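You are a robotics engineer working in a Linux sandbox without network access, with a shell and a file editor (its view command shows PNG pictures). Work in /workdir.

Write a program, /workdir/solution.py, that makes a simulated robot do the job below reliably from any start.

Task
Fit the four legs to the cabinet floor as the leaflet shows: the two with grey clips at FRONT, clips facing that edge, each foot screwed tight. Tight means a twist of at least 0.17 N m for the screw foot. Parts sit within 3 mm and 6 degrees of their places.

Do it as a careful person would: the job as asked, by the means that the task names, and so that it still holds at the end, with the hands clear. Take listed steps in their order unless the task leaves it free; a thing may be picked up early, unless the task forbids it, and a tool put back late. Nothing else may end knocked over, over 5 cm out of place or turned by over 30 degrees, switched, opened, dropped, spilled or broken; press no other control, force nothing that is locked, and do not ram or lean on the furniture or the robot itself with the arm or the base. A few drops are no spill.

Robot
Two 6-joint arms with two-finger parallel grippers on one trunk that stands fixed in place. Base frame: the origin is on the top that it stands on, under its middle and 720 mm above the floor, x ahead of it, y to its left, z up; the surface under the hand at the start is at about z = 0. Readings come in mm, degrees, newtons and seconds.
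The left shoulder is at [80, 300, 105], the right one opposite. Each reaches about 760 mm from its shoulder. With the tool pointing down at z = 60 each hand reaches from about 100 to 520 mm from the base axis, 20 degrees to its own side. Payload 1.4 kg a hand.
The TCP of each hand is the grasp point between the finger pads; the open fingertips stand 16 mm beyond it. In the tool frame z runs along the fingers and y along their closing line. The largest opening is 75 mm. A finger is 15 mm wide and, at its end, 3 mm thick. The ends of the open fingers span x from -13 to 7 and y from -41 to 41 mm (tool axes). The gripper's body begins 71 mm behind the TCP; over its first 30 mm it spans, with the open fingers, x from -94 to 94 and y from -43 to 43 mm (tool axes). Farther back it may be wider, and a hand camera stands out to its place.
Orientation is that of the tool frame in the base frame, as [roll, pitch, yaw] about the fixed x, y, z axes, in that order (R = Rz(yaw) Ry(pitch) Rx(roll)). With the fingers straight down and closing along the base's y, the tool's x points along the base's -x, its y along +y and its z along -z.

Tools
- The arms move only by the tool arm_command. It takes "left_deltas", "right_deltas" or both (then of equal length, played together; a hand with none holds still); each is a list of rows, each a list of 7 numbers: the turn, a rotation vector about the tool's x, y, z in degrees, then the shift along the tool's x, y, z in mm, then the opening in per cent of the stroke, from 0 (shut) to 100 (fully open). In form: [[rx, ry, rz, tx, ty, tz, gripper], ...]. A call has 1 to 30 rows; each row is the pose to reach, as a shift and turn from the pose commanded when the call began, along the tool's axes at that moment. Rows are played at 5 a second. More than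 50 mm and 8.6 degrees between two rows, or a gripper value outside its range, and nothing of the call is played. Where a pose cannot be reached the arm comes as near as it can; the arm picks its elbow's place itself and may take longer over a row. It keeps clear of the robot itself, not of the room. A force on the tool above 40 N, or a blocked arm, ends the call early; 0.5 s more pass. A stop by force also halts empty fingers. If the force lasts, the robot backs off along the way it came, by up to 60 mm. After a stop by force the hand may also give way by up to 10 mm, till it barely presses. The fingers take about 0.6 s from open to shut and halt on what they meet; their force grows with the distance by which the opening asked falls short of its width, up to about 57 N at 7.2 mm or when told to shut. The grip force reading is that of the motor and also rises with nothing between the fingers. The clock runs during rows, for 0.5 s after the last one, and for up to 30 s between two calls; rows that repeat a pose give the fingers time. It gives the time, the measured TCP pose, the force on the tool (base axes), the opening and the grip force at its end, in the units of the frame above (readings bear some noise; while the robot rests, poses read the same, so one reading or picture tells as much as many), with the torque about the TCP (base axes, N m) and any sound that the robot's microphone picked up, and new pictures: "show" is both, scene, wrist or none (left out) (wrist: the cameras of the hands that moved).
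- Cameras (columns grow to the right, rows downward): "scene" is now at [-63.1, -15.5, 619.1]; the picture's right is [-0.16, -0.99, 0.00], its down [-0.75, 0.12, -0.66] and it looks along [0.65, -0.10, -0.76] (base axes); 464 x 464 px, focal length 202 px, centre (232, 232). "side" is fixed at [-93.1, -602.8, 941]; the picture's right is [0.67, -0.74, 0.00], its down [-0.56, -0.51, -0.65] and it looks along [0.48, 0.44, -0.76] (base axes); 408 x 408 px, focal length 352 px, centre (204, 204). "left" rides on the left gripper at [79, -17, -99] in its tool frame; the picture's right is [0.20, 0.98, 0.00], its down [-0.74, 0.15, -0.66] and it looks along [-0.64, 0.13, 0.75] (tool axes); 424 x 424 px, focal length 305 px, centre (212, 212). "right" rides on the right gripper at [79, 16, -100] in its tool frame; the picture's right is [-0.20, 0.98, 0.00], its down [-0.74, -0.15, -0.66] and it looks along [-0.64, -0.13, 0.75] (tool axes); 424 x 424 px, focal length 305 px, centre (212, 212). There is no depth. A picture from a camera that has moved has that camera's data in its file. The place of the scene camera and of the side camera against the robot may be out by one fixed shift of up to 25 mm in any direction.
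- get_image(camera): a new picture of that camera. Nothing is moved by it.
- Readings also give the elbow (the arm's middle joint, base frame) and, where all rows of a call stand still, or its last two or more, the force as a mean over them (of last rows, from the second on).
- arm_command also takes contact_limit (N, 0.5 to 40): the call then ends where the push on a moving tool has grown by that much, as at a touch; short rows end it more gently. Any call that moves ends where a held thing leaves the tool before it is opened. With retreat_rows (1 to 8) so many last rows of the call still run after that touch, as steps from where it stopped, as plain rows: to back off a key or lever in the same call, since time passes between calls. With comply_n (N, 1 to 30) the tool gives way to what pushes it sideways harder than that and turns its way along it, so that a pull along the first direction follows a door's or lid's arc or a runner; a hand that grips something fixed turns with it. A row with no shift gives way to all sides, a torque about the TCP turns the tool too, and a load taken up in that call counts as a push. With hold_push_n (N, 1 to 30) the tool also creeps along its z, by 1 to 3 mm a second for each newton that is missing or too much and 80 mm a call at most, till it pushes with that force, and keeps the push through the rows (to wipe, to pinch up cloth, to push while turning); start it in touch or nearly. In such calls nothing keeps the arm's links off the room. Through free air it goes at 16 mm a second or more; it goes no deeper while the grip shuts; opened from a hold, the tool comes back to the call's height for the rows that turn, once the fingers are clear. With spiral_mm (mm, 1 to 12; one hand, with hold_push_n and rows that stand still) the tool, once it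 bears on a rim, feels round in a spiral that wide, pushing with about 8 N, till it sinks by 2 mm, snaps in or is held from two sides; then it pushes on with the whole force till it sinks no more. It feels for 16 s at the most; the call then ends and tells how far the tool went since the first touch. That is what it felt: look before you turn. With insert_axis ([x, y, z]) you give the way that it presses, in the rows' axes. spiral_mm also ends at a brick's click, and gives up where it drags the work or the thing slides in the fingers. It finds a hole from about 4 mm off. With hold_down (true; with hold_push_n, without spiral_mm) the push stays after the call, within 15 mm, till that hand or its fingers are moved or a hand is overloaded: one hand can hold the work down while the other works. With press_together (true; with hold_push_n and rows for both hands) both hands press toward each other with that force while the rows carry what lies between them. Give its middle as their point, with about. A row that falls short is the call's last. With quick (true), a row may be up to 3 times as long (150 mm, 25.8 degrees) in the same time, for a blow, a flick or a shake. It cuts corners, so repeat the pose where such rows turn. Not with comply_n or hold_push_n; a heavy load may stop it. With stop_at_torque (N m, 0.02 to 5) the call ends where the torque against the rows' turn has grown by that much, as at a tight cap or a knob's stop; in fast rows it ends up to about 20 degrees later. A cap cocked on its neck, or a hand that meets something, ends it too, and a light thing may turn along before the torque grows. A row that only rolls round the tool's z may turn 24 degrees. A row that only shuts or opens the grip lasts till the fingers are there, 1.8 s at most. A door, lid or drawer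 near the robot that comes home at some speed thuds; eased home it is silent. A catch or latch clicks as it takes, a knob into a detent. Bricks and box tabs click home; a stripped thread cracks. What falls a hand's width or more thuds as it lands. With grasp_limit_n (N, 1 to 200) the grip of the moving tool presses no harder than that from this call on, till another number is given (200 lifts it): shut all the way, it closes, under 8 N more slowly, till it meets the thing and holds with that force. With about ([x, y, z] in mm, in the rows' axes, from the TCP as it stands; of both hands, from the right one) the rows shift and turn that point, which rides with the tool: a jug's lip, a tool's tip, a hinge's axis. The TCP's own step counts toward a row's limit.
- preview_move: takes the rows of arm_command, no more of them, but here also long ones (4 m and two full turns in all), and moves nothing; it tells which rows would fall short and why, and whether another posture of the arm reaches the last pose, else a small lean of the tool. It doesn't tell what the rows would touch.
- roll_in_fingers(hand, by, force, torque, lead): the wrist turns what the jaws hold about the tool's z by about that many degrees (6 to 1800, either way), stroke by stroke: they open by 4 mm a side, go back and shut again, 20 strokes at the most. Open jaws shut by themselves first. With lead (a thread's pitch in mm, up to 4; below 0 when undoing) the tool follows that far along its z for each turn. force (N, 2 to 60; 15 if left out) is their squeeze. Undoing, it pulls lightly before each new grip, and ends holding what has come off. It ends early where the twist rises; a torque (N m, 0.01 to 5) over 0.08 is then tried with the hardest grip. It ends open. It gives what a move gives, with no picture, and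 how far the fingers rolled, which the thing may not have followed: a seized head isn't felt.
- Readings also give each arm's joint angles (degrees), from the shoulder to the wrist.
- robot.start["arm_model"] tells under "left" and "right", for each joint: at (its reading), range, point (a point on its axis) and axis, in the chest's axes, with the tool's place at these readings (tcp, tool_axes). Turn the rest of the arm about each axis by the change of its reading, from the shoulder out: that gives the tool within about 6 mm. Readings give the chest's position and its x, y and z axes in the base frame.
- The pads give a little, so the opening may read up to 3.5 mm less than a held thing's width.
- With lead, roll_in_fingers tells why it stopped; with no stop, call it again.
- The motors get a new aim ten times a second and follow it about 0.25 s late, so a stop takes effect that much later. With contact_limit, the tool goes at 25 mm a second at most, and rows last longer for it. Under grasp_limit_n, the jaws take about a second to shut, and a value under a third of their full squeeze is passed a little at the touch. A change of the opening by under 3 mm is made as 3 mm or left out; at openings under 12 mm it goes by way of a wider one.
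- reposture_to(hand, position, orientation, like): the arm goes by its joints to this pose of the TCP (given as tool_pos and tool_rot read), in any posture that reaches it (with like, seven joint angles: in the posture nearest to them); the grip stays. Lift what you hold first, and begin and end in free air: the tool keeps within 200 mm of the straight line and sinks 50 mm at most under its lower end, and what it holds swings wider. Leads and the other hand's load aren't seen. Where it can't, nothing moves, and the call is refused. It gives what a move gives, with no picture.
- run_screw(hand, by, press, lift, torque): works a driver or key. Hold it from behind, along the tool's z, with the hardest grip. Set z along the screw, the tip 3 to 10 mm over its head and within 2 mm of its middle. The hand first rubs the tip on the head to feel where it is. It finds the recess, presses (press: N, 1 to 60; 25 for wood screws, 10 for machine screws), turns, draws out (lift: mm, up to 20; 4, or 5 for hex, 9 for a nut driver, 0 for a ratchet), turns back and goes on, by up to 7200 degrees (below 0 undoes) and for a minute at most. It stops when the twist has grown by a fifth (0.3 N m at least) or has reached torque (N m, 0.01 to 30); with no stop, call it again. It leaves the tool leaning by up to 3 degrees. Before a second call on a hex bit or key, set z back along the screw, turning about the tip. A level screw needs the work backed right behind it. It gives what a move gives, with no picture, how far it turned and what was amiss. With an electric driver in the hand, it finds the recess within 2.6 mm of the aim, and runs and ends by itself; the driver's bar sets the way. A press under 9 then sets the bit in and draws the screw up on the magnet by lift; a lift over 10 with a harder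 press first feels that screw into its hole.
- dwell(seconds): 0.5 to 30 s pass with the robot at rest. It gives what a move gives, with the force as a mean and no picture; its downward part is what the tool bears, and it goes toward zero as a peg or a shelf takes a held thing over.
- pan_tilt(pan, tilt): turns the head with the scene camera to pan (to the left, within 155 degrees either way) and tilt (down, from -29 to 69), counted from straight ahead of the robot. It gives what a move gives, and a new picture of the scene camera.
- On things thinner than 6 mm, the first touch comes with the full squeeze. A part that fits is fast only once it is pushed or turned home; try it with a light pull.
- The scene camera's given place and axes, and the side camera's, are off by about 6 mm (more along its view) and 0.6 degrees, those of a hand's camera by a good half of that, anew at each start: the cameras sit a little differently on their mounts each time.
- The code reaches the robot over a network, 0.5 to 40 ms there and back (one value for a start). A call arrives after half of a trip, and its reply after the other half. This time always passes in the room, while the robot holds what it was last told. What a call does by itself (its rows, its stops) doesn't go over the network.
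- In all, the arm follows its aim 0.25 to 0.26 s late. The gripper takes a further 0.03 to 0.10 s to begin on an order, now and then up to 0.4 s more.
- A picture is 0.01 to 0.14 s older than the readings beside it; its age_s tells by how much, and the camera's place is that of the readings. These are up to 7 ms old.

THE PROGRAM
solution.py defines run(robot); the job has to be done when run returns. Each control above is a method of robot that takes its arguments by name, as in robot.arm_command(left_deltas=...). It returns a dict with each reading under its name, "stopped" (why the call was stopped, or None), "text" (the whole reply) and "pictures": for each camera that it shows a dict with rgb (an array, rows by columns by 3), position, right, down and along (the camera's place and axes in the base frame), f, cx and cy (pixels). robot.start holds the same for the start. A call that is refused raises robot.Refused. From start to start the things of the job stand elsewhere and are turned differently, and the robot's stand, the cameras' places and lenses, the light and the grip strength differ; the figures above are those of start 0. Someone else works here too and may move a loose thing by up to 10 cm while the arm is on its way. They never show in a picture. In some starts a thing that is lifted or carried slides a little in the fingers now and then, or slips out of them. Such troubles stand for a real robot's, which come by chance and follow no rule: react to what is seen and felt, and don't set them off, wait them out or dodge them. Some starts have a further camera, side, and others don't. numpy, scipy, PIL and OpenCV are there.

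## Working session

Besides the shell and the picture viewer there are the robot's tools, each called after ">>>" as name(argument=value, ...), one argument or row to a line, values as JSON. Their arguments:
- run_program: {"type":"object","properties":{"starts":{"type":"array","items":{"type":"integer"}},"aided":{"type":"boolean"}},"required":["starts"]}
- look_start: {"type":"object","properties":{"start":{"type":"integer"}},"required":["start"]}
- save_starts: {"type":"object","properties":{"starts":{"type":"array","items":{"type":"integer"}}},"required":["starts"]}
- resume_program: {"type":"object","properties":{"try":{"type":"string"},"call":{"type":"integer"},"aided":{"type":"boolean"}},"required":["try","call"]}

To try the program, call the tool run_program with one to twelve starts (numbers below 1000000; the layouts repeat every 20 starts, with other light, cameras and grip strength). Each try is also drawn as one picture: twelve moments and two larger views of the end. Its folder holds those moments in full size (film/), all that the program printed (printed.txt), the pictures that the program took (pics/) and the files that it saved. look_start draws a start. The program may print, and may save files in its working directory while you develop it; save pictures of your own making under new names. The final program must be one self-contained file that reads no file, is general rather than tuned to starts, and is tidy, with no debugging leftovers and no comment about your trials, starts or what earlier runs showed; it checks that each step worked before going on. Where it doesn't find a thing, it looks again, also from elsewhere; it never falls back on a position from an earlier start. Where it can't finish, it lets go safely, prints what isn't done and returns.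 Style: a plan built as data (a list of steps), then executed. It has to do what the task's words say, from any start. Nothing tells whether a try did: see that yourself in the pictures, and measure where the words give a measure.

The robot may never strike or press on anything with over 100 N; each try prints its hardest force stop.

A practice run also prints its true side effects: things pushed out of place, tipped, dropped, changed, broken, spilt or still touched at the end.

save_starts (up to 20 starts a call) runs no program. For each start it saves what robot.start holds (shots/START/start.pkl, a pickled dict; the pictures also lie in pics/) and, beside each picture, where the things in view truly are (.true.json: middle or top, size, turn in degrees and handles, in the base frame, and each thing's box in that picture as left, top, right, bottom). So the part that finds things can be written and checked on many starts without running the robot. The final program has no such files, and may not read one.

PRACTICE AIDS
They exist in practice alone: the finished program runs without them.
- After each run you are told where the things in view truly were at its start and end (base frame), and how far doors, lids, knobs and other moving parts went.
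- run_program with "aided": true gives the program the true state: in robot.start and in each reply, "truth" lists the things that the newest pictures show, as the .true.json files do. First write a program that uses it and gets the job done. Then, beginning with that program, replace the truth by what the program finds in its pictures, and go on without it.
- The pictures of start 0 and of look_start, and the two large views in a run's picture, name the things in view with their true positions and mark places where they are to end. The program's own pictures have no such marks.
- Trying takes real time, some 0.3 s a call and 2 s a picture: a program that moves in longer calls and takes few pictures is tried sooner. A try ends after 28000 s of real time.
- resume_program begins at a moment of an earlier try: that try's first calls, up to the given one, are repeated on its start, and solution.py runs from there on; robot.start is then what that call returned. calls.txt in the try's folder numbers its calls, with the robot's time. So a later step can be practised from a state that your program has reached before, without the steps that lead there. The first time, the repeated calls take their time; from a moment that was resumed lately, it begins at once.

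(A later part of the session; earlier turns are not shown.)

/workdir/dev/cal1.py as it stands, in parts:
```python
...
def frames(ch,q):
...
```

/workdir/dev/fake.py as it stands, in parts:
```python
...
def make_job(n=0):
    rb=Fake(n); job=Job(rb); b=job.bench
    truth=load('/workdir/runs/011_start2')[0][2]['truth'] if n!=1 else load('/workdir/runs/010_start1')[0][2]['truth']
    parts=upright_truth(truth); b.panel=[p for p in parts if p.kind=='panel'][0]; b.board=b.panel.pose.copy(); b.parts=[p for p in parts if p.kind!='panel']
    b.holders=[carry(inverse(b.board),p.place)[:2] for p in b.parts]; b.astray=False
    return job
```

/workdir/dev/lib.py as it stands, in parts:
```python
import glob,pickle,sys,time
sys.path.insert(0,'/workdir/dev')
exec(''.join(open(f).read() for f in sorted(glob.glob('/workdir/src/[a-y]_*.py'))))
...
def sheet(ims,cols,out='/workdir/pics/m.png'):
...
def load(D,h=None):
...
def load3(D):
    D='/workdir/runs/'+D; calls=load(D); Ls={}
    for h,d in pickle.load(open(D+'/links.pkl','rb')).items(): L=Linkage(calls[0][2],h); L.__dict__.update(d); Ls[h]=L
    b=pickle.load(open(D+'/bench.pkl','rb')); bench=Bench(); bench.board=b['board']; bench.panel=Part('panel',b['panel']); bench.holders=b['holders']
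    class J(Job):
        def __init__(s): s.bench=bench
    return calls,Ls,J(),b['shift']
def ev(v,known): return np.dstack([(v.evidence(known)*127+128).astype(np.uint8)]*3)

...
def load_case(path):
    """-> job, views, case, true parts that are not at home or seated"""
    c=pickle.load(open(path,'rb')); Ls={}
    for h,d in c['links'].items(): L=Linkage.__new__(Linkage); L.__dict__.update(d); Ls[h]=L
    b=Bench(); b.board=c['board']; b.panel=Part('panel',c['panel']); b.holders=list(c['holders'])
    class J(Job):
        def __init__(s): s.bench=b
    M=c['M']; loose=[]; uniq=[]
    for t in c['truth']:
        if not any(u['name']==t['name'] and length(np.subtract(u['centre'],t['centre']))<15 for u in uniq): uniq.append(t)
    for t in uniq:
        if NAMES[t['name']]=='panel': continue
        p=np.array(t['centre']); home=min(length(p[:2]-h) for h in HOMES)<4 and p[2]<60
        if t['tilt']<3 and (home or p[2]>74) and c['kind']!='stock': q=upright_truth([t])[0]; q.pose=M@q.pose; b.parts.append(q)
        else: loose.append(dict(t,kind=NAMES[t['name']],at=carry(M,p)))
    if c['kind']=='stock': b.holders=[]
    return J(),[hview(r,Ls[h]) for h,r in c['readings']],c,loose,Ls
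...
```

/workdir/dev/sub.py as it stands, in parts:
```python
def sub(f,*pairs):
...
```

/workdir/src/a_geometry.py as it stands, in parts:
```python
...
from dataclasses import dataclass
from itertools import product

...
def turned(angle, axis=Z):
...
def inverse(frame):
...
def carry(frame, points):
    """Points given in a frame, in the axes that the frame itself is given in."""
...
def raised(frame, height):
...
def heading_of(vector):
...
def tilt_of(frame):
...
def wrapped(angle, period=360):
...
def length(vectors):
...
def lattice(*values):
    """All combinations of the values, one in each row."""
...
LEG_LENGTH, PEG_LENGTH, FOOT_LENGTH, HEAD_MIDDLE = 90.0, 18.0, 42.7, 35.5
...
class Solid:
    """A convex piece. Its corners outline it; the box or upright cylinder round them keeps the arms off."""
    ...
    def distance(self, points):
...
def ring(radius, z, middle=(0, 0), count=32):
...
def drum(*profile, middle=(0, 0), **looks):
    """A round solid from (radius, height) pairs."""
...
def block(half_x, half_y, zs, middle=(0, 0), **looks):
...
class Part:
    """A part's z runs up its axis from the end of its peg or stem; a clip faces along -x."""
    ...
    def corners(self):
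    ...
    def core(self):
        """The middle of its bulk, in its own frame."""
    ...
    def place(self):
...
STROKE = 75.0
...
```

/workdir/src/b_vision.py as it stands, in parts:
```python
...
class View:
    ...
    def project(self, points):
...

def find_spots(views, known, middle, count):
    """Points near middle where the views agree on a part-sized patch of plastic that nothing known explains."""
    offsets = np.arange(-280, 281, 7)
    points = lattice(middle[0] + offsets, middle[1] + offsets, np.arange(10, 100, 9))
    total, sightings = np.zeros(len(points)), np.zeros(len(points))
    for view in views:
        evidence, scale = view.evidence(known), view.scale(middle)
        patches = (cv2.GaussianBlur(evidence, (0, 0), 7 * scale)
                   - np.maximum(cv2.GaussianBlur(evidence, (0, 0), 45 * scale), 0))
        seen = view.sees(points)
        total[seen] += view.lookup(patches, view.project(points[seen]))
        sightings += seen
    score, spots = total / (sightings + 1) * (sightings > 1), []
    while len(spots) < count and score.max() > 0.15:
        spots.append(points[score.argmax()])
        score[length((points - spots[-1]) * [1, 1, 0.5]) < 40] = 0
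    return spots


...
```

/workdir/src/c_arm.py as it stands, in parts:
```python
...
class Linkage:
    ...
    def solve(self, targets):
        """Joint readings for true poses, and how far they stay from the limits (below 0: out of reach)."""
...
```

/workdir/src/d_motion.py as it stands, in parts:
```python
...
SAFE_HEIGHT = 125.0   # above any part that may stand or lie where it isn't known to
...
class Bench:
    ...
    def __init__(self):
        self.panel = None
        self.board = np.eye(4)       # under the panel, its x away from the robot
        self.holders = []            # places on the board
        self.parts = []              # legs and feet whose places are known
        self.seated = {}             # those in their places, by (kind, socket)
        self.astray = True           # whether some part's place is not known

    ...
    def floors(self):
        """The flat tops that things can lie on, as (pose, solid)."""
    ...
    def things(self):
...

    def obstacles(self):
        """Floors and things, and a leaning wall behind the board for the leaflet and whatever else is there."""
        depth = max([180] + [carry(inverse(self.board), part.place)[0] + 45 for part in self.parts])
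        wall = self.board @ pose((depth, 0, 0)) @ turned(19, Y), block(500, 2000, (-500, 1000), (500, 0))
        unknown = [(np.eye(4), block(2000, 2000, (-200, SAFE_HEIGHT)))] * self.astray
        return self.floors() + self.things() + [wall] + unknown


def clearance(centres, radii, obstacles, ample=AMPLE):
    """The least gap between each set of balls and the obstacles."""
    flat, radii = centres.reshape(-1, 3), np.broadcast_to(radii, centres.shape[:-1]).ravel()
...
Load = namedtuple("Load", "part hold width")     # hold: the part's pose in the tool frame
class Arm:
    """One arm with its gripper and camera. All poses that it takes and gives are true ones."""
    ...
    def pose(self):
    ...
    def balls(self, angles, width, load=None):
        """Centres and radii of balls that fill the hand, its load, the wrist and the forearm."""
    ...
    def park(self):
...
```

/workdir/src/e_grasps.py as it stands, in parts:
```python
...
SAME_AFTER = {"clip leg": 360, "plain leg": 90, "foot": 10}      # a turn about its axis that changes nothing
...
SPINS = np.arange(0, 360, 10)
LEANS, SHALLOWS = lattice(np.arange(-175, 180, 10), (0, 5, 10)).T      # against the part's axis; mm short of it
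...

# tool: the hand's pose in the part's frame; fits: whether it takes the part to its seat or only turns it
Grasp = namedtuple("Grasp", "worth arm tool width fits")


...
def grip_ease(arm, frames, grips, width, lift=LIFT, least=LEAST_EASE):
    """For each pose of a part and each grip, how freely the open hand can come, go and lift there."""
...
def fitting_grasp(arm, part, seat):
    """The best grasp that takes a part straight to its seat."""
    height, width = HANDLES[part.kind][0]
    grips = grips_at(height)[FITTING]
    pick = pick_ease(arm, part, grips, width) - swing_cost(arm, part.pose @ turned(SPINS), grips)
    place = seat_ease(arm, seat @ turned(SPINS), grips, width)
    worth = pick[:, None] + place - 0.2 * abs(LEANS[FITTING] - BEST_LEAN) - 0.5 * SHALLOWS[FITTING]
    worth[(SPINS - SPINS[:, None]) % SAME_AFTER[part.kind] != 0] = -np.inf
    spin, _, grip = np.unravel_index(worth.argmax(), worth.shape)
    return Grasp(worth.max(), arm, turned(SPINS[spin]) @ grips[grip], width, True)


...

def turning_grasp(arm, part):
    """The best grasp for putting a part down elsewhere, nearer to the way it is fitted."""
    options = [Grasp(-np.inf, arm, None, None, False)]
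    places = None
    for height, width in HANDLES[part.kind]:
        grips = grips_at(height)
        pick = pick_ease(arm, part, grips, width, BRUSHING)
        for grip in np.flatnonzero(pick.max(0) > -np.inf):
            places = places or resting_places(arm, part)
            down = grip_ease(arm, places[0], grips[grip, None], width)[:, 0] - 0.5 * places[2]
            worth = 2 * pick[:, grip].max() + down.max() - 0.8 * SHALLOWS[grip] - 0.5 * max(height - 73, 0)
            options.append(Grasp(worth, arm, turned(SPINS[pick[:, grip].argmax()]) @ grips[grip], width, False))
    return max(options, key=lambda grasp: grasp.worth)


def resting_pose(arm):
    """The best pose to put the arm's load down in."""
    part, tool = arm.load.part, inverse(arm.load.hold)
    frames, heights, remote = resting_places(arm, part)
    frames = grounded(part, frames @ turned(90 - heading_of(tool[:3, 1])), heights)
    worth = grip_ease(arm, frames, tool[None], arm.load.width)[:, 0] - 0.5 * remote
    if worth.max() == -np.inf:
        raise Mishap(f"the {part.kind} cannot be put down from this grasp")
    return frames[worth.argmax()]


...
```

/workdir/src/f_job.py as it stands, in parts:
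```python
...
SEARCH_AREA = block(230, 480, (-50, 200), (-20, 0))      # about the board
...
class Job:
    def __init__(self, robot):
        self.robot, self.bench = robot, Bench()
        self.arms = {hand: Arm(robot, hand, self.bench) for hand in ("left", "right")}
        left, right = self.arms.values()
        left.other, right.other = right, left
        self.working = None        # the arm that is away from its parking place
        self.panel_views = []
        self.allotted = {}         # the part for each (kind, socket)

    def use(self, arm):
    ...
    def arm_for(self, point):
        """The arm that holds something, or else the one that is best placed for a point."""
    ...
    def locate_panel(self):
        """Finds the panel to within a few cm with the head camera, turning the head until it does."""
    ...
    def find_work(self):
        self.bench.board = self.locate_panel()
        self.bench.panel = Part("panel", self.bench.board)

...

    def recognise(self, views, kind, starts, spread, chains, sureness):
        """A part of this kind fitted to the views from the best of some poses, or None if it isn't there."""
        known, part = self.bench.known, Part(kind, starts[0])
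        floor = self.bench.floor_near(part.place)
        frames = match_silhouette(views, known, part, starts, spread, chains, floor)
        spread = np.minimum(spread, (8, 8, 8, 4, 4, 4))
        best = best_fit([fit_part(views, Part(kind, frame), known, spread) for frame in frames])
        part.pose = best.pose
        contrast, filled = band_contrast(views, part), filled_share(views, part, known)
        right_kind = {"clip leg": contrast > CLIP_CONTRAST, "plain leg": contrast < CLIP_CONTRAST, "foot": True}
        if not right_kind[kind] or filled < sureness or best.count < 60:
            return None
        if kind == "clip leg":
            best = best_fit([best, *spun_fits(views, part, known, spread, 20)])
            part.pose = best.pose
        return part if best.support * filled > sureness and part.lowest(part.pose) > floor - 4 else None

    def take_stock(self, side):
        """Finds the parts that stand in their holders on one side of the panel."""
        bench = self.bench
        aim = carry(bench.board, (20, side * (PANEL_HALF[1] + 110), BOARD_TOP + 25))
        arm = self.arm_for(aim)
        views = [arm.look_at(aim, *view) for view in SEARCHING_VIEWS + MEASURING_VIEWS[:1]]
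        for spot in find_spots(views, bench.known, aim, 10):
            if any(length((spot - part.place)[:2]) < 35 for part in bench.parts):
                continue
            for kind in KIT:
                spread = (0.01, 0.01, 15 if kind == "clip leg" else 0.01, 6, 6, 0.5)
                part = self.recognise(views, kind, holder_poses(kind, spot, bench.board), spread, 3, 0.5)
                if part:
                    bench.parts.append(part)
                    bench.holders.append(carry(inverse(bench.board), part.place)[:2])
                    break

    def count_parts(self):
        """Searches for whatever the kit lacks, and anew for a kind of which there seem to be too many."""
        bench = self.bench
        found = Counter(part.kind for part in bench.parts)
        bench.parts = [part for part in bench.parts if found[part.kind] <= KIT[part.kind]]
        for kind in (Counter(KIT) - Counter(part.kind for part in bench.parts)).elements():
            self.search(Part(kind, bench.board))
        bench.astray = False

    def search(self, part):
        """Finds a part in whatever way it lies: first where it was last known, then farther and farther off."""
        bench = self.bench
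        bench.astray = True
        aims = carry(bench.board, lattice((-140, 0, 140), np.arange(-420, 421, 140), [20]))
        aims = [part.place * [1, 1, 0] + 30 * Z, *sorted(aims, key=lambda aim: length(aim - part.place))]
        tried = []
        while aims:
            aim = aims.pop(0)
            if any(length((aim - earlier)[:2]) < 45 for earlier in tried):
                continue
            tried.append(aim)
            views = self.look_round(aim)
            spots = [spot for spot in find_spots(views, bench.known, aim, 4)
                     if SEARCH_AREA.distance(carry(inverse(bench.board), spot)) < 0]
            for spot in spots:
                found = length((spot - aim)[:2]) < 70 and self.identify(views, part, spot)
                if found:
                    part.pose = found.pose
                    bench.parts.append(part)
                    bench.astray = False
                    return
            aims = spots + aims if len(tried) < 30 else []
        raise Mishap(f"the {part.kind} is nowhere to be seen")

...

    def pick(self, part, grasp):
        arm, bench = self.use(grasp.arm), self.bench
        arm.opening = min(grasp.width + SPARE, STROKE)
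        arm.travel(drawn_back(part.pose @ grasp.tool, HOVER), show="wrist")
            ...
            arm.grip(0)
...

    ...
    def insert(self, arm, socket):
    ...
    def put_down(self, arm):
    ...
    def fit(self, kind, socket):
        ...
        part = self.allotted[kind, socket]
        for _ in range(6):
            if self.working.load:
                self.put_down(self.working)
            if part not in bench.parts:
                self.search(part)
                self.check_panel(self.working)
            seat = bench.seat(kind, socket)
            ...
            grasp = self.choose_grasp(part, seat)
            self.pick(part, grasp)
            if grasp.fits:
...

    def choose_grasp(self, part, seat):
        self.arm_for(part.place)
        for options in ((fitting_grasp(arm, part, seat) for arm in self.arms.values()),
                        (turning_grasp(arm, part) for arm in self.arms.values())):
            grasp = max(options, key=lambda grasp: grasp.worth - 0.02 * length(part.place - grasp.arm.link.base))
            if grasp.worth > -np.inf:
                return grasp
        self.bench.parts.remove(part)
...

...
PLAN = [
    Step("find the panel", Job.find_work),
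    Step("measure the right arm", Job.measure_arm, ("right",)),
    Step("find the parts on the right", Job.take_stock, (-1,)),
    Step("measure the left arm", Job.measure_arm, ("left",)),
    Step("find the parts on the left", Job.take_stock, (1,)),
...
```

View /workdir/pics/m.png

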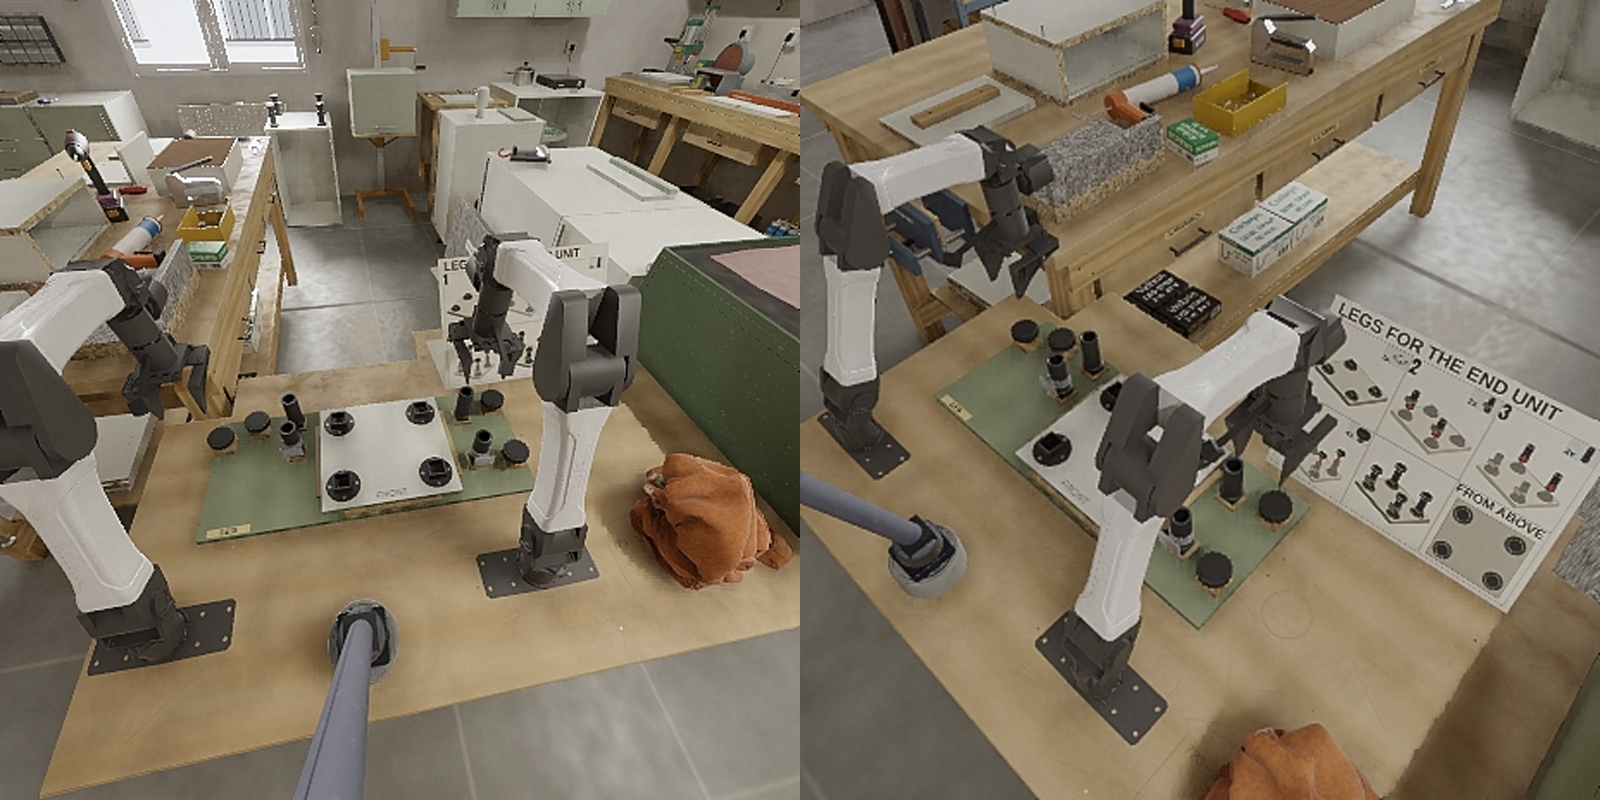

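```bash
cd /workdir && cp -r src old/src_018 && cat > /tmp/e1.py <<'EOF'
import sys; sys.path.insert(0,'/workdir/dev')
from sub import sub
sub('src/b_vision.py',
('''def find_spots(views, known, middle, count):
    """Points near middle where the views agree on a part-sized patch of plastic that nothing known explains."""
    offsets = np.arange(-280, 281, 7)
    points = lattice(middle[0] + offsets, middle[1] + offsets, np.arange(10, 100, 9))
    total, sightings = np.zeros(len(points)), np.zeros(len(points))
    for view in views:
        evidence, scale = view.evidence(known), view.scale(middle)
''','''def find_spots(views, known, points, count):
    """Those points where the views agree on a part-sized patch of plastic that nothing known explains."""
    total, sightings = np.zeros(len(points)), np.zeros(len(points))
    for view in views:
        evidence, scale = view.evidence(known), view.focal / (view.camera[2, 3] / -view.camera[2, 2])
'''))
EOF
cat dev/sub.py; cat dev/t15.py; cat dev/t12.py; cat dev/t17.py; ls cases | wc -l
```

```text
def sub(f,*pairs):
    f='/workdir/'+f; s=open(f).read()
    for a,b in pairs:
        assert s.count(a)==1,(f,a,s.count(a)); s=s.replace(a,b)
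    open(f,'w').write(s)
"""identify on the recorded searches: python3 t15.py part nparts [filter]"""
from lib import *
import lib
_f=fit_part; last=[]
def fit_part(*a,**k):
    r=_f(*a,**k); last.append(r); return r
lib.fit_part=fit_part
part_no,nparts=int(sys.argv[1]),int(sys.argv[2]); flt=sys.argv[3] if len(sys.argv)>3 else ''
todo=pickle.load(open('/workdir/cases/list.pk','rb')) if glob.glob('/workdir/cases/list.pk') else None
if todo is None:
    todo=[]; count=Counter()
    for f in sorted(glob.glob('/workdir/cases/*.pkl')):
        if 'stock' in f: continue
        job,views,c,loose,Ls=load_case(f)
        for k,t in enumerate(loose):
            key=(f[15:25],t['kind'],*np.round(np.array(t['centre'])/15)); d=[length(v.local(t['at'])) for v in views]
            if sum(v.sees(t['at']) for v in views)>=2 and max(d)<380 and count[key]<2: count[key]+=1; todo.append((f,k))
    pickle.dump(todo,open('/workdir/cases/list.pk','wb')); print(len(todo)); sys.exit()
for n,(f,k) in list(enumerate(todo))[part_no::nparts]:
    if flt and str(n) not in flt.split(','): continue
    job,views,c,loose,Ls=load_case(f); t=loose[k]; t0=time.process_time()
    spots=find_spots(views,job.bench.known,t['at']*[1,1,0]+30*Z,4); d=[length((s-t['at'])[:2]) for s in spots]
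    if not d or min(d)>50: print(n,f[15:-4],t['kind'],t['tilt'],'NOSPOT',flush=True); continue
    last.clear(); p=job.identify(views,Part(t['kind'],pose((0,0,300))),spots[np.argmin(d)]); b=best_fit(last); f=f[:-4]+' s%.2f b%.1f    '%(b.support,band_contrast(views,Part(t['kind'],b.pose)))
    if p is None: print(n,f[15:-4],t['kind'],t['tilt'],'NONE',flush=True); continue
    e=centre_of(p)-t['at']; ok=length(e)<6 and abs(tilt_of(p.pose)-t['tilt'])<8
    if t['kind']!='foot' and t['tilt']>30: ok=ok and abs(wrapped(heading_of(p.pose[:3,2])-t.get('axis',heading_of(p.pose[:3,2]))))<20
    print(n,f[15:-4],t['kind'],t['tilt'],'ok' if ok else 'WRONG',e.round(1),'tilt %.0f'%tilt_of(p.pose),'cpu %.0f'%(time.process_time()-t0),flush=True)
    pickle.dump(p.pose,open(f'/workdir/cases/found_{n}.pk','wb'))
"""the survey on the recorded stock views"""
from lib import *
import lib
_f=fit_part; last=[]
def fit_part(views,part,*a,**k):
    r=_f(views,part,*a,**k); last.append(r); return r
lib.fit_part=fit_part
for f in sorted(glob.glob('/workdir/cases/*stock.pkl'))[int(sys.argv[1])::int(sys.argv[2])]:
    job,views,c,loose,Ls=load_case(f); b=job.bench; side=1 if c['readings'][0][0]=='left' else -1; it=iter(views); ghosts=[]
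    if side==1: b.parts=[Part(q.kind,c['M']@q.pose) for q in upright_truth([t for t in loose if t['centre'][1]<-75])]
    n=len(b.parts)
    class A: look_at=lambda s,*a: next(it)
    job.arm_for=lambda p:A()
    def r2(views,kind,*a):
        last.clear(); p=Job.recognise(job,views,kind,*a); r=best_fit(last); q=Part(kind,r.pose)
        d=min(length(centre_of(q)-t['at']) for t in loose if t['kind']==kind or ('leg' in kind and 'leg' in t['kind']))
        if d>12 and r.support>.4: ghosts.append(f"{kind[0]}{r.support:.2f}/{r.count}/{filled_share(views,q,b.known):.2f}")
        return p
    job.recognise=r2; job.take_stock(side)
    print(f[15:-10],[(p.kind[0],round(min(length(centre_of(p)-t['at']) for t in loose if t['kind']==p.kind),1),*([round(heading_of((inverse(b.board)@p.pose)[:3,0]))] if p.kind=='clip leg' else [])) for p in b.parts[n:]],'ghosts',*ghosts,flush=True)
"""planner on the found poses"""
from fake import *
import fake,lib
todo=pickle.load(open('/workdir/cases/list.pk','rb')); seen=[]
def job_for(n):
    f,k=todo[n]; j0,views,c,loose,Ls=load_case(f); job=Job(Fake(0)); b=job.bench; b.__dict__.update(j0.bench.__dict__); b.astray=False
    for h in Ls: job.arms[h].link=Ls[h]
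    for a in job.arms.values(): a.park()
    part=Part(loose[k]['kind'],pickle.load(open(f'/workdir/cases/found_{n}.pk','rb')))
    b.parts=[p for p in b.parts if length(p.place-part.place)>20]+[part]
    return job,part,f
if __name__=='__main__':
  for n in (list(map(int,sys.argv[3].split(','))) if len(sys.argv)>3 else range(len(todo)))[int(sys.argv[1])::int(sys.argv[2])]:
    if not glob.glob(f'/workdir/cases/found_{n}.pk'): continue
    job,part,f=job_for(n); b=job.bench
    if tilt_of(part.pose)<10: continue
    free=[s for s in SOCKETS if (s.startswith('front') or part.kind!='clip leg') and (s.startswith('rear') or part.kind!='plain leg')]
    def taken(s,k): return any(length(p.place-carry(b.seat(k,s),p.core))<15 for p in b.parts if ('foot' in p.kind)==('foot' in k))
    free=[s for s in free if not taken(s,part.kind)] or free
    seat=min((b.seat(part.kind,s) for s in free),key=lambda s:length(s[:3,3]-part.place)); t0=time.process_time()
    try: g=job.choose_grasp(part,seat); r=f"{g.arm.hand} worth {g.worth:.0f} at {g.tool[:3,3].round()} lean {180-tilt_of(g.tool):.0f} fits {g.fits}"
    except Mishap as e: r='NO GRASP'
    print(n,f[15:-4],part.kind,part.place.round(),'tilt %.0f'%tilt_of(part.pose),r,'cpu %.0f'%(time.process_time()-t0),flush=True)
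254
```

```bash
cd /workdir && cat > /tmp/e1.py <<'EOF'
import sys; sys.path.insert(0,'/workdir/dev')
from sub import sub
sub('src/b_vision.py',
('''def find_spots(views, known, middle, count):
    """Points near middle where the views agree on a part-sized patch of plastic that nothing known explains."""
    offsets = np.arange(-280, 281, 7)
    points = lattice(middle[0] + offsets, middle[1] + offsets, np.arange(10, 100, 9))
''','''def find_spots(views, known, points, middle, count):
    """Those of the points about middle where the views agree on a part-sized patch of unexplained plastic."""
'''))
sub('src/d_motion.py',
('''        self.board = np.eye(4)       # under the panel, its x away from the robot
''','''        self.board = np.eye(4)       # under the panel, its x away from the robot
        self.site = np.eye(4)        # where the board was first seen
'''),
('''    def obstacles(self):
        """Floors and things, and a leaning wall behind the board for the leaflet and whatever else is there."""
        depth = max([180] + [carry(inverse(self.board), part.place)[0] + 45 for part in self.parts])
        wall = self.board @ pose((depth, 0, 0)) @ turned(19, Y), block(500, 2000, (-500, 1000), (500, 0))
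        unknown = [(np.eye(4), block(2000, 2000, (-200, SAFE_HEIGHT)))] * self.astray
        return self.floors() + self.things() + [wall] + unknown
''','''    def bears(self, part):
        """Whether a part in its pose would touch anything that it could rest on."""
        points = carry(part.pose, np.vstack([part.corners, ring(16, part.core[2])]))
        return clearance(points, 0, self.floors() + self.things()) < 9

    def surroundings(self):
        """Room left to the leaflet and the furniture: a leaning wall behind the board, and the far corners."""
        depth = max([180] + [carry(inverse(self.site), part.place)[0] + 45 for part in self.parts])
        wall = self.site @ pose((depth, 0, 0)) @ turned(19, Y), block(500, 2000, (-500, 1000), (500, 0))
        return [wall] + [(self.site, block(500, 500, (0, 160), (645, side * 820))) for side in (-1, 1)]

    def hiding_room(self):
        """Room that a stray part may take up: anywhere on the floors, or on top of a leg."""
        tops = [(part.pose, drum((35, LEG_LENGTH), (35, LEG_LENGTH + FOOT_LENGTH)))
                for (kind, _), part in self.seated.items() if kind != "foot"]
        return [(np.eye(4), block(2000, 2000, (-200, SAFE_HEIGHT))), *tops]

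    def obstacles(self):
        return self.floors() + self.things() + self.surroundings() + self.hiding_room() * self.astray
'''),
('''    def obstacles(self):
        """Those of the bench, and the robot's mast, shoulders and other arm."""
        feet = [pose(arm.link.base * [1, 1, 0]) for arm in (self, self.other)]
        centres, radii = self.other.balls(self.other.angles, STROKE)
        robot = [((feet[0] + feet[1]) / 2, drum((60, 0), (60, 700), middle=(-60, 0))),
                 (np.eye(4), Solid(np.vstack([centres - radii[:, None], centres + radii[:, None]])))]
        for foot in feet:
            robot += [(foot, drum((68, 0), (68, 140))), (foot, block(50, 100, (0, 12), (-20, 0)))]
        return self.bench.obstacles() + robot
''','''    def trunk(self):
        """The robot's mast, and its shoulders on their plates."""
        bases = [pose(arm.link.base * [1, 1, 0]) for arm in (self, self.other)]
        mast = (bases[0] + bases[1]) / 2, drum((60, 0), (60, 700), middle=(-60, 0))
        return [mast, *product(bases, (drum((68, 0), (68, 140)), block(50, 100, (0, 12), (-20, 0))))]

    def obstacles(self):
        centres, radii = self.other.balls(self.other.angles, STROKE)
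        other_arm = np.eye(4), Solid(np.vstack([centres - radii[:, None], centres + radii[:, None]]))
        return self.bench.obstacles() + self.trunk() + [other_arm]
'''))
sub('src/e_grasps.py',
('''# tool: the hand's pose in the part's frame; fits: whether it takes the part to its seat or only turns it
Grasp = namedtuple("Grasp", "worth arm tool width fits")
''','''# tool: the hand's pose in the part's frame; fits: whether it takes the part to its seat or only turns it
Grasp = namedtuple("Grasp", "worth arm part tool width fits")
'''),
('Grasp(worth.max(), arm, turned(SPINS[spin])','Grasp(worth.max(), arm, part, turned(SPINS[spin])'),
('''def turning_grasp(arm, part):
    """The best grasp for putting a part down elsewhere, nearer to the way it is fitted."""
    options = [Grasp(-np.inf, arm, None, None, False)]
''','''def facing_cost(bench, part, frames):
    """Grows with the turn that a part would still need about its axis; one that lies may need any."""
    period = SAME_AFTER[part.kind]
    turn = abs(wrapped(heading_of(frames[..., :3, 0]) - heading_of(bench.panel.pose[:3, 0]), period))
    return 0.08 * np.where(tilt_of(frames) < 45, turn, period / 2)


def turning_grasp(arm, part):
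    """The best grasp for putting a part down elsewhere, nearer to the way it is fitted."""
    options = [Grasp(-np.inf, arm, part, None, None, False)]
'''),
('''            down = grip_ease(arm, places[0], grips[grip, None], width)[:, 0] - 0.5 * places[2]
            worth = 2 * pick[:, grip].max() + down.max() - 0.8 * SHALLOWS[grip] - 0.5 * max(height - 73, 0)
            options.append(Grasp(worth, arm, turned(SPINS[pick[:, grip].argmax()]) @ grips[grip], width, False))
''','''            frames, _, remote = places
            down = (grip_ease(arm, frames, grips[grip, None], width)[:, 0] - 0.5 * remote
                    - facing_cost(arm.bench, part, frames @ turned(-SPINS)[:, None]))
            worth = 2 * pick[:, grip] + down.max(1) - 0.8 * SHALLOWS[grip] - 0.5 * max(height - 73, 0)
            options.append(Grasp(worth.max(), arm, part, turned(SPINS[worth.argmax()]) @ grips[grip], width, False))
'''),
('''    worth = grip_ease(arm, frames, tool[None], arm.load.width)[:, 0] - 0.5 * remote
''','''    worth = (grip_ease(arm, frames, tool[None], arm.load.width)[:, 0] - 0.5 * remote
             - facing_cost(arm.bench, part, frames))
'''),
('''def resting_pose(arm):''','''def clearing_grasp(arm, part):
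    """A grasp for a loose neighbour that keeps the arm's hand from a part."""
    bench, parts = arm.bench, arm.bench.parts
    for neighbour in sorted(parts, key=lambda other: length(other.place - part.place))[1:4]:
        if neighbour not in bench.seated.values():
            bench.parts = [other for other in parts if other is not neighbour]
            in_the_way = turning_grasp(arm, part).worth > -np.inf
            bench.parts = parts
            if in_the_way and (grasp := turning_grasp(arm, neighbour)).worth > -np.inf:
                return grasp
    return Grasp(-np.inf, arm, part, None, None, False)


def resting_pose(arm):'''))
sub('src/f_job.py',
('''        self.panel_views = []
''','''        self.panel_views = []
        self.kit = []              # all legs and feet, also those that are held or astray
'''),
('''        self.bench.board = self.locate_panel()
''','''        self.bench.board = self.bench.site = self.locate_panel()
'''),
('''    def recognise(self,''','''    def spots(self, views, middle, count):
        """Where parts seem to be about a point: close above something that could bear them, and off the robot."""
        bench, offsets = self.bench, np.arange(-280, 281, 7)
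        points = lattice(middle[0] + offsets, middle[1] + offsets, np.arange(10, 160, 9))
        points = points[clearance(points[:, None], 0, bench.floors() + bench.things(), 80) < 75]
        points = points[clearance(points[:, None], 0, self.working.trunk(), 40) > 30]
        return [spot for spot in find_spots(views, bench.known, points, middle, count)
                if SEARCH_AREA.distance(carry(inverse(bench.site), spot)) < 0]

    def recognise(self,'''),
('for spot in find_spots(views, bench.known, aim, 10):','for spot in self.spots(views, aim, 10):'),
('''            self.search(Part(kind, bench.board))
        bench.astray = False
''','''            self.search(Part(kind, bench.board))
        self.kit, bench.astray = list(bench.parts), False
'''),
('''            spots = [spot for spot in find_spots(views, bench.known, aim, 4)
                     if SEARCH_AREA.distance(carry(inverse(bench.board), spot)) < 0]
''','''            spots = self.spots(views, aim, 4)
'''),
('''                if found:
                    part.pose = found.pose''','''                if found and bench.bears(found):
                    part.pose = found.pose'''),
('''    def pick(self, part, grasp):
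        arm, bench = self.use(grasp.arm), self.bench
''','''    def pick(self, grasp):
        arm, part, bench = self.use(grasp.arm), grasp.part, self.bench
'''),
('''        for _ in range(6):
            if self.working.load:
                self.put_down(self.working)
            if part not in bench.parts:
                self.search(part)
''','''        for _ in range(8):
            if self.working.load:
                self.put_down(self.working)
            for stray in [other for other in self.kit if other not in bench.parts]:
                self.search(stray)
'''),
('self.pick(part, grasp)','self.pick(grasp)'),
('''    def choose_grasp(self, part, seat):
        self.arm_for(part.place)
        for options in ((fitting_grasp(arm, part, seat) for arm in self.arms.values()),
                        (turning_grasp(arm, part) for arm in self.arms.values())):
            grasp = max(options, key=lambda grasp: grasp.worth - 0.02 * length(part.place - grasp.arm.link.base))
''','''    def choose_grasp(self, part, seat):
        """A grasp that fits a part, or else turns it, or else makes room beside it."""
        self.arm_for(part.place)
        for planner in (partial(fitting_grasp, seat=seat), turning_grasp, clearing_grasp):
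            grasp = max((planner(arm, part) for arm in self.arms.values()),
                        key=lambda grasp: grasp.worth - 0.02 * length(part.place - grasp.arm.link.base))
'''))
sub('src/a_geometry.py',('from itertools import product','from functools import partial\nfrom itertools import product'))
EOF
python3 /tmp/e1.py && ./make.sh && python3 --version && python3 dev/cases.py 2>/dev/null; sed -i "s/b.board=c\['board'\];/b.board=b.site=c['board'];/; s/bench.board=b\['board'\];/bench.board=bench.site=b['board'];/" dev/lib.py; sed -i "s/b.board=b.panel.pose.copy();/b.board=b.site=b.panel.pose.copy();/" dev/fake.py; cd dev && python3 cases.py 018_start13 018_start17 018_start18 018_start2 018_start3 018_start7; grep -h "no hand can\|CASE.*FAILED" ../runs/018_*/log.txt | sort | uniq -c
```

```text
Python 3.13.15
018_start13 32
018_start17 35
018_start18 25
018_start2 35
018_start3 25
018_start7 37
      1 CASE fit the clip leg at the front right FAILED calls 67 359
      1 CASE fit the clip leg at the front right FAILED calls 68 96
      1 CASE fit the plain leg at the rear left FAILED calls 175 611
      1 CASE fit the plain leg at the rear left FAILED calls 316 726
      1 CASE fit the plain leg at the rear right FAILED calls 116 151
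      1 CASE set the foot on the front left leg FAILED calls 611 1012
      1 CASE set the foot on the front right leg FAILED calls 1062 1123
      1 CASE set the foot on the front right leg FAILED calls 348 459
      1 CASE set the foot on the rear left leg FAILED calls 185 402
      1 CASE set the foot on the rear right leg FAILED calls 435 865
      4 MISHAP choose_grasp the clip leg lies where no hand can take it
      5 MISHAP choose_grasp the foot lies where no hand can take it
      3 MISHAP choose_grasp the plain leg lies where no hand can take it
      4 MISHAP fit the clip leg lies where no hand can take it
      5 MISHAP fit the foot lies where no hand can take it
      3 MISHAP fit the plain leg lies where no hand can take it
```

```bash
cd /workdir && for d in runs/018_*; do echo $d; grep -B6 "MISHAP choose_grasp" $d/log.txt | grep -v "^  \|^[<>]" | cut -c1-200 | grep -v "^--"; grep "FOUND\|MISHAP choose_grasp" $d/log.txt | grep -B1 "MISHAP choose" | grep FOUND | cut -c1-230 ; done | grep -v "MISHAP choose"; grep -n "^CASE\|^DROP\|MISHAP fit" runs/018_start*/log.txt | cut -c10-160 | awk '{print}' | grep -c DROP
```

```text
runs/018_start13
FOUND clip leg at [ 271.3 -277.2   36.7] tilt 101 axis hd -64 yaw 27.9 est-true [-0.8  0.6  0.5] tilt 100.8 true tilt 101 yaw 156.0 true at [291.0, -290.0, 37.0]
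FOUND clip leg at [ 272.5 -277.4   36.4] tilt 100 axis hd -63 yaw 28.5 est-true [0.4 0.4 0.1] tilt 100.4 true tilt 101 yaw 156.0 true at [291.0, -290.0, 37.0]
FOUND clip leg at [ 272.6 -277.5   36.2] tilt 101 axis hd -63 yaw 28.8 est-true [ 0.6  0.2 -0.1] tilt 100.6 true tilt 101 yaw 156.0 true at [291.0, -290.0, 37.0]
FOUND clip leg at [ 273.  -277.3   35.6] tilt 100 axis hd -63 yaw 28.8 est-true [ 1.   0.5 -0.7] tilt 100.5 true tilt 101 yaw 156.0 true at [291.0, -290.0, 37.0]
FOUND clip leg at [ 271.3 -277.2   36.7] tilt 101 axis hd -64 yaw 27.9 est-true [-0.8  0.6  0.5] tilt 100.8 true tilt 101 yaw 156.0 true at [291.0, -290.0, 37.0]
FOUND clip leg at [ 272.5 -277.4   36.4] tilt 100 axis hd -63 yaw 28.5 est-true [0.4 0.4 0.1] tilt 100.4 true tilt 101 yaw 156.0 true at [291.0, -290.0, 37.0]
FOUND clip leg at [ 272.6 -277.5   36.2] tilt 101 axis hd -63 yaw 28.8 est-true [ 0.6  0.2 -0.1] tilt 100.6 true tilt 101 yaw 156.0 true at [291.0, -290.0, 37.0]
FOUND clip leg at [ 273.  -277.3   35.6] tilt 100 axis hd -63 yaw 28.8 est-true [ 1.   0.5 -0.7] tilt 100.5 true tilt 101 yaw 156.0 true at [291.0, -290.0, 37.0]
runs/018_start17
MISHAP pick the right arm stopped short: stopped in row 7 (right hand): the force on the tool passed its limit at 46 N (the readings are from after the stop); the commanded pose is now the measured on
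MISHAP fit the right arm stopped short: stopped in row 7 (right hand): the force on the tool passed its limit at 46 N (the readings are from after the stop); the commanded pose is now the measured one
FOUND foot at [  92.4 -206.    19.4] tilt 64 axis hd 41 yaw -46.2 est-true [-181.9  -58.6 -119.9] tilt 64.5 true tilt 0 yaw -81.0 true at [250.0, -165.0, 136.0]
FOUND foot at [ 106.7 -188.4   35.6] tilt 45 axis hd 97 yaw -167.9 est-true [-161.7  -41.8 -105.8] tilt 44.9 true tilt 0 yaw -81.0 true at [250.0, -165.0, 136.0]
runs/018_start18
FOUND plain leg at [ 438.  -314.9   29.6] tilt 91 axis hd 169 yaw 79.6 est-true [ 1.   0.1 -0.4] tilt 90.6 true tilt 92 yaw 77.0 true at [436.0, -298.0, 30.0]
FOUND plain leg at [ 437.8 -314.8   29.8] tilt 91 axis hd 169 yaw 76.9 est-true [ 0.8  0.2 -0.2] tilt 91.2 true tilt 92 yaw 77.0 true at [436.0, -298.0, 30.0]
FOUND plain leg at [ 437.7 -314.7   30.1] tilt 91 axis hd 169 yaw -100.2 est-true [0.7 0.3 0.1] tilt 91.0 true tilt 92 yaw 77.0 true at [436.0, -298.0, 30.0]
FOUND plain leg at [ 438.  -314.9   29.6] tilt 91 axis hd 169 yaw 79.6 est-true [ 1.   0.1 -0.4] tilt 90.6 true tilt 92 yaw 77.0 true at [436.0, -298.0, 30.0]
FOUND plain leg at [ 437.8 -314.8   29.8] tilt 91 axis hd 169 yaw 76.9 est-true [ 0.8  0.2 -0.2] tilt 91.2 true tilt 92 yaw 77.0 true at [436.0, -298.0, 30.0]
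FOUND plain leg at [ 437.7 -314.7   30.1] tilt 91 axis hd 169 yaw -100.2 est-true [0.7 0.3 0.1] tilt 91.0 true tilt 92 yaw 77.0 true at [436.0, -298.0, 30.0]
runs/018_start2
runs/018_start3
FOUND foot at [  81.2 -281.2  121. ] tilt 165 axis hd -125 yaw -65.3 est-true [-96.6 -97.5  84.4] tilt 164.5 true tilt 146 yaw -55.0 true at [190.0, -168.0, 44.0]
FOUND foot at [  75.4 -288.2  107.6] tilt 60 axis hd 56 yaw 39.9 est-true [-107.3 -111.8   59.7] tilt 59.7 true tilt 146 yaw -55.0 true at [190.0, -168.0, 44.0]
FOUND foot at [  83.8 -256.8  122.9] tilt 66 axis hd 87 yaw 44.7 est-true [-95.5 -81.8  75.8] tilt 65.9 true tilt 146 yaw -55.0 true at [190.0, -168.0, 44.0]
runs/018_start7
42
```

```bash
cd /workdir/dev && export OMP_NUM_THREADS=1 OPENBLAS_NUM_THREADS=1 && cat > t28.py <<'EOF'
"""normal layouts: grasps with the corner blocks"""
from fake import *
for n in (0,1):
    job=make_job(n); b=job.bench
    for a in job.arms.values(): a.park()
    for step in PLAN:
        if step.action.__name__!='fit': continue
        kind,socket=step.arguments; seat=b.seat(kind,socket)
        part=min([p for p in b.parts if p.kind==kind and p not in b.seated.values()],key=lambda p:length(p.place-seat[:3,3]))
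        g=job.choose_grasp(part,seat); T=part.pose@g.tool
        print(n,kind,socket,part.place.round(),g.arm.hand,'worth %.1f'%g.worth,g.fits,'lean %.0f hd %.0f'%(180-tilt_of(T),wrapped(heading_of(T[:3,1])-90)),'corner gap %.0f'%clearance(*g.arm.balls(g.arm.link.solve(T)[0],75),b.surroundings()[1:],99))
        part.pose=raised(seat,-12*(kind=='foot')); b.seated[kind,socket]=part
EOF
python3 t28.py
```

```text
0 clip leg front left [350. 108.  57.] left worth 19.6 True lean 25 hd -20 corner gap 99
0 clip leg front right [ 270. -257.   57.] right worth 19.7 True lean 25 hd 0 corner gap 99
0 plain leg rear right [ 385. -257.   57.] right worth 21.4 True lean 25 hd 10 corner gap 81
0 plain leg rear left [425. 108.  57.] left worth 21.4 True lean 25 hd -30 corner gap 69
0 foot rear left [420. 186.  41.] left worth 17.5 True lean 35 hd 60 corner gap 41
0 foot front left [389. 255.  41.] left worth 21.5 True lean 25 hd 0 corner gap 18
0 foot rear right [ 400. -330.   41.] right worth 21.6 True lean 25 hd -10 corner gap 17
0 foot front right [ 260. -330.   41.] right worth 20.3 True lean 25 hd -30 corner gap 99
1 clip leg front left [350.  58.  57.] left worth 19.3 True lean 25 hd -20 corner gap 99
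1 clip leg front right [ 270. -307.   57.] right worth 19.8 True lean 25 hd -10 corner gap 99
1 plain leg rear right [ 385. -307.   57.] right worth 21.3 True lean 25 hd 0 corner gap 76
1 plain leg rear left [425.  58.  57.] left worth 21.4 True lean 25 hd -40 corner gap 67
1 foot rear left [420. 136.  41.] right worth 19.5 True lean 35 hd 60 corner gap 41
1 foot front left [389. 205.  41.] left worth 21.3 True lean 25 hd 0 corner gap 18
1 foot rear right [ 400. -380.   41.] right worth 21.6 True lean 25 hd -10 corner gap 17
1 foot front right [ 260. -380.   41.] right worth 18.4 True lean 35 hd 10 corner gap 99
```

```bash
cd /workdir/dev && export OMP_NUM_THREADS=1 OPENBLAS_NUM_THREADS=1 && cat > t29.py <<'EOF'
"""wedged parts"""
from fake import *
for kind,at,tilt,hd,yaw,gone,socket in (('clip leg',(291,-290,37),101,-64,28,(270,-257),'front right'),('plain leg',(436,-298,30),91,169,79,(385,-257),'rear right')):
    job=make_job(0); b=job.bench
    for a in job.arms.values(): a.park()
    part=min(b.parts,key=lambda p:length(p.place[:2]-gone))
    fr=pose(at)@turned(hd)@turned(tilt,Y)@turned(np.arange(0,360,5)); fr=fr[abs(wrapped(heading_of(fr[:,:3,0])-yaw)).argmin()]
    part.pose=fr@pose((4.7*(kind=='clip leg'),0,-45)); t=time.process_time()
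    try:
        g=job.choose_grasp(part,b.seat(kind,socket)); print(kind,'->',g.part.kind,g.part.place.round(),g.arm.hand,'worth %.1f'%g.worth,g.tool[:3,3].round(),'lean',180-tilt_of(g.tool),g.fits,time.process_time()-t)
        a=g.arm; a.load=Load(g.part,inverse(g.tool),50); b.parts.remove(g.part); r=resting_pose(a); print('  rest',r[:3,3].round(),tilt_of(r)); a.load=None
        g=job.choose_grasp(part,b.seat(kind,socket)); print('  then',g.part.kind,g.part.place.round(),g.arm.hand,'worth %.1f'%g.worth,g.tool[:3,3].round(),'lean',180-tilt_of(g.tool),g.fits)
    except Mishap as e: print(kind,e,time.process_time()-t)
EOF
python3 t29.py
```

```text
clip leg -> foot [ 260. -330.   41.] right worth 37.3 [-2. -1. 35.] lean 25.000000000000085 False 8.752094094
  rest [ 313. -427.    7.] 58.00000000000001
  then clip leg [ 295. -288.   36.] right worth -13.3 [ 0. 10. 70.] lean 95.0 False
plain leg -> foot [ 400. -330.   41.] right worth 37.3 [-1. -2. 35.] lean 25.000000000000085 False 8.864597488
  rest [ 313. -427.    7.] 58.00000000000001
  then plain leg [ 436. -298.   30.] right worth -5.9 [  2. -10.  53.] lean 84.99999999999999 False
```

```bash
cd /workdir/dev && export OMP_NUM_THREADS=1 OPENBLAS_NUM_THREADS=1 && python3 - <<'EOF'
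import sys; sys.path.insert(0,'/workdir/dev')
from sub import sub
sub('dev/lib.py',("""    class J(Job):
        def __init__(s): s.bench=b
""","""    class J(Job):
        def __init__(s):
            s.bench=b; s.working=a=Arm.__new__(Arm); a.other=Arm.__new__(Arm); a.link=Ls['left']; a.other.link=Ls['right']
"""))
sub('dev/t15.py',("find_spots(views,job.bench.known,t['at']*[1,1,0]+30*Z,4)","job.spots(views,t['at']*[1,1,0]+30*Z,4)"),("'ok' if ok else 'WRONG',","'ok' if ok else 'WRONG','' if job.bench.bears(p) else 'UNBORNE',"))
EOF
mv ../cases/list.pk ../cases/list_old.pk; python3 t15.py 0 1 && (python3 t15.py 0 2 > /tmp/a0.txt 2>&1 & python3 t15.py 1 2 > /tmp/a1.txt 2>&1; wait)
```

```text
157
```

```bash
cd /workdir/dev && cat /tmp/a0.txt /tmp/a1.txt | wc -l; cat /tmp/a0.txt /tmp/a1.txt | grep -c " ok "; cat /tmp/a0.txt /tmp/a1.txt | sort -n | grep -v " ok  \[" | cut -c1-170
```

```text
157
126
13 016_start2_279_foot s0.83 b0.6 foot 50 WRONG  [1.7 0.9 1.7] tilt 40 cpu 3
21 016_start3_378_clip s0.00 b2.6 clip leg 95 NONE
23 016_start3_381_clip s0.00 b2.1 clip leg 95 NONE
45 016_start4_358_foot s0.91 b0.4 foot 180 WRONG  [1.  1.2 6.7] tilt 175 cpu 3
48 016_start6_063_clip s0.00 b0.5 clip leg 54 NONE
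86 018_start17_1048_foot s0.99 b0.8 foot 60 WRONG  [-6.2 -1.  -0.5] tilt 59 cpu 4
95 018_start18_128_plain s0.49 b1.1 plain leg 84 WRONG  [  3.2 -42.3   5. ] tilt 97 cpu 3
97 018_start18_141_plain s0.00 b0.8 plain leg 92 NONE
99 018_start18_145_plain s0.00 b0.5 plain leg 92 NONE
114 018_start2_092_clip s0.34 b0.9 clip leg 90 NONE
117 018_start2_126_clip clip leg 0 NOSPOT
118 018_start2_141_clip s0.82 b3.2 clip leg 0 NONE
119 018_start2_231_clip s0.84 b3.1 clip leg 0 NONE
120 018_start2_261_clip s0.81 b3.3 clip leg 0 NONE
134 018_start3_033_clip clip leg 0 NOSPOT
135 018_start3_049_clip clip leg 91 NOSPOT
136 018_start3_065_clip clip leg 91 NOSPOT
137 018_start3_079_clip clip leg 89 NOSPOT
138 018_start3_082_clip clip leg 89 NOSPOT
139 018_start3_099_clip clip leg 91 NOSPOT
140 018_start3_117_clip clip leg 0 NOSPOT
141 018_start3_221_foot s0.65 b1.0 foot 60 WRONG  [ 23.2 -33.5  -0.8] tilt 62 cpu 3
142 018_start3_237_foot foot 60 NOSPOT
143 018_start3_267_foot foot 65 NOSPOT
144 018_start3_283_foot s0.89 b1.0 foot 60 WRONG  [ 18.6 -48.5  -2.5] tilt 60 cpu 4
145 018_start3_316_foot foot 61 NOSPOT
146 018_start3_333_foot foot 61 NOSPOT
149 018_start7_065_clip s0.00 b1.9 clip leg 0 NONE
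150 018_start7_079_clip s0.00 b0.5 clip leg 0 NONE
151 018_start7_257_clip s0.00 b0.6 clip leg 0 NONE
155 018_start7_813_foot s0.91 b0.6 foot 65 WRONG  [-24.1   0.4  13.5] tilt 126 cpu 4
```

```bash
cd /workdir/dev && export OMP_NUM_THREADS=1 OPENBLAS_NUM_THREADS=1 && cat > t30.py <<'EOF'
from lib import *
todo=pickle.load(open('/workdir/cases/list.pk','rb')); ims=[]
for n in map(int,sys.argv[1:]):
    f,k=todo[n]; job,views,c,loose,Ls=load_case(f); t=loose[k]
    print(n,f[15:],t['kind'],t['centre'],t['tilt'],t['at'].round(),'M',c['M'][:3,3].round(),'near',[(p.kind,p.place.round().tolist()) for p in job.bench.parts if length(p.place-t['at'])<60])
    v=views[1]; p=v.project(t['at']).astype(int); im=cv2.copyMakeBorder((255*(v.rgb[:,:,::-1]/255.)**.7).astype(np.uint8),100,100,100,100,0); im=im[p[1]:p[1]+200,p[0]:p[0]+200].copy(); cv2.circle(im,(100,100),3,(0,0,255),-1); cv2.putText(im,str(n),(5,20),0,.6,(0,255,255),2); ims.append(cv2.resize(im,(260,260)))
sheet(ims,5)
EOF
python3 t30.py 86 95 97 114 117 118 149 150 151 155
```

```text
86 018_start17_1048_foot.pkl foot [287.0, -449.0, 19.0] 60 [ 308. -436.   19.] M [20. 13.  0.] near []
95 018_start18_128_plain.pkl plain leg [387.0, -268.0, 37.0] 84 [ 388. -285.   37.] M [  2. -16.   0.] near []
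97 018_start18_141_plain.pkl plain leg [436.0, -298.0, 30.0] 92 [ 437. -315.   30.] M [  2. -16.   0.] near []
114 018_start2_092_clip.pkl clip leg [261.0, -253.0, 35.0] 90 [ 262. -270.   35.] M [  1. -17.   0.] near []
117 018_start2_126_clip.pkl clip leg [147.0, -34.0, 45.0] 0 [148. -51.  45.] M [  1. -17.   0.] near [('clip leg', [142.0, -56.0, 78.0])]
118 018_start2_141_clip.pkl clip leg [143.0, -37.0, 45.0] 0 [144. -54.  45.] M [  1. -17.   0.] near [('clip leg', [142.0, -56.0, 78.0])]
149 018_start7_065_clip.pkl clip leg [148.0, 54.0, 45.0] 0 [141.  40.  45.] M [ -7. -14.   0.] near []
150 018_start7_079_clip.pkl clip leg [148.0, 53.0, 45.0] 0 [141.  39.  45.] M [ -7. -14.   0.] near []
151 018_start7_257_clip.pkl clip leg [146.0, 42.0, 45.0] 0 [139.  28.  45.] M [ -7. -14.   0.] near []
155 018_start7_813_foot.pkl foot [255.0, -254.0, 32.0] 65 [ 247. -268.   32.] M [ -7. -14.   0.] near []
```

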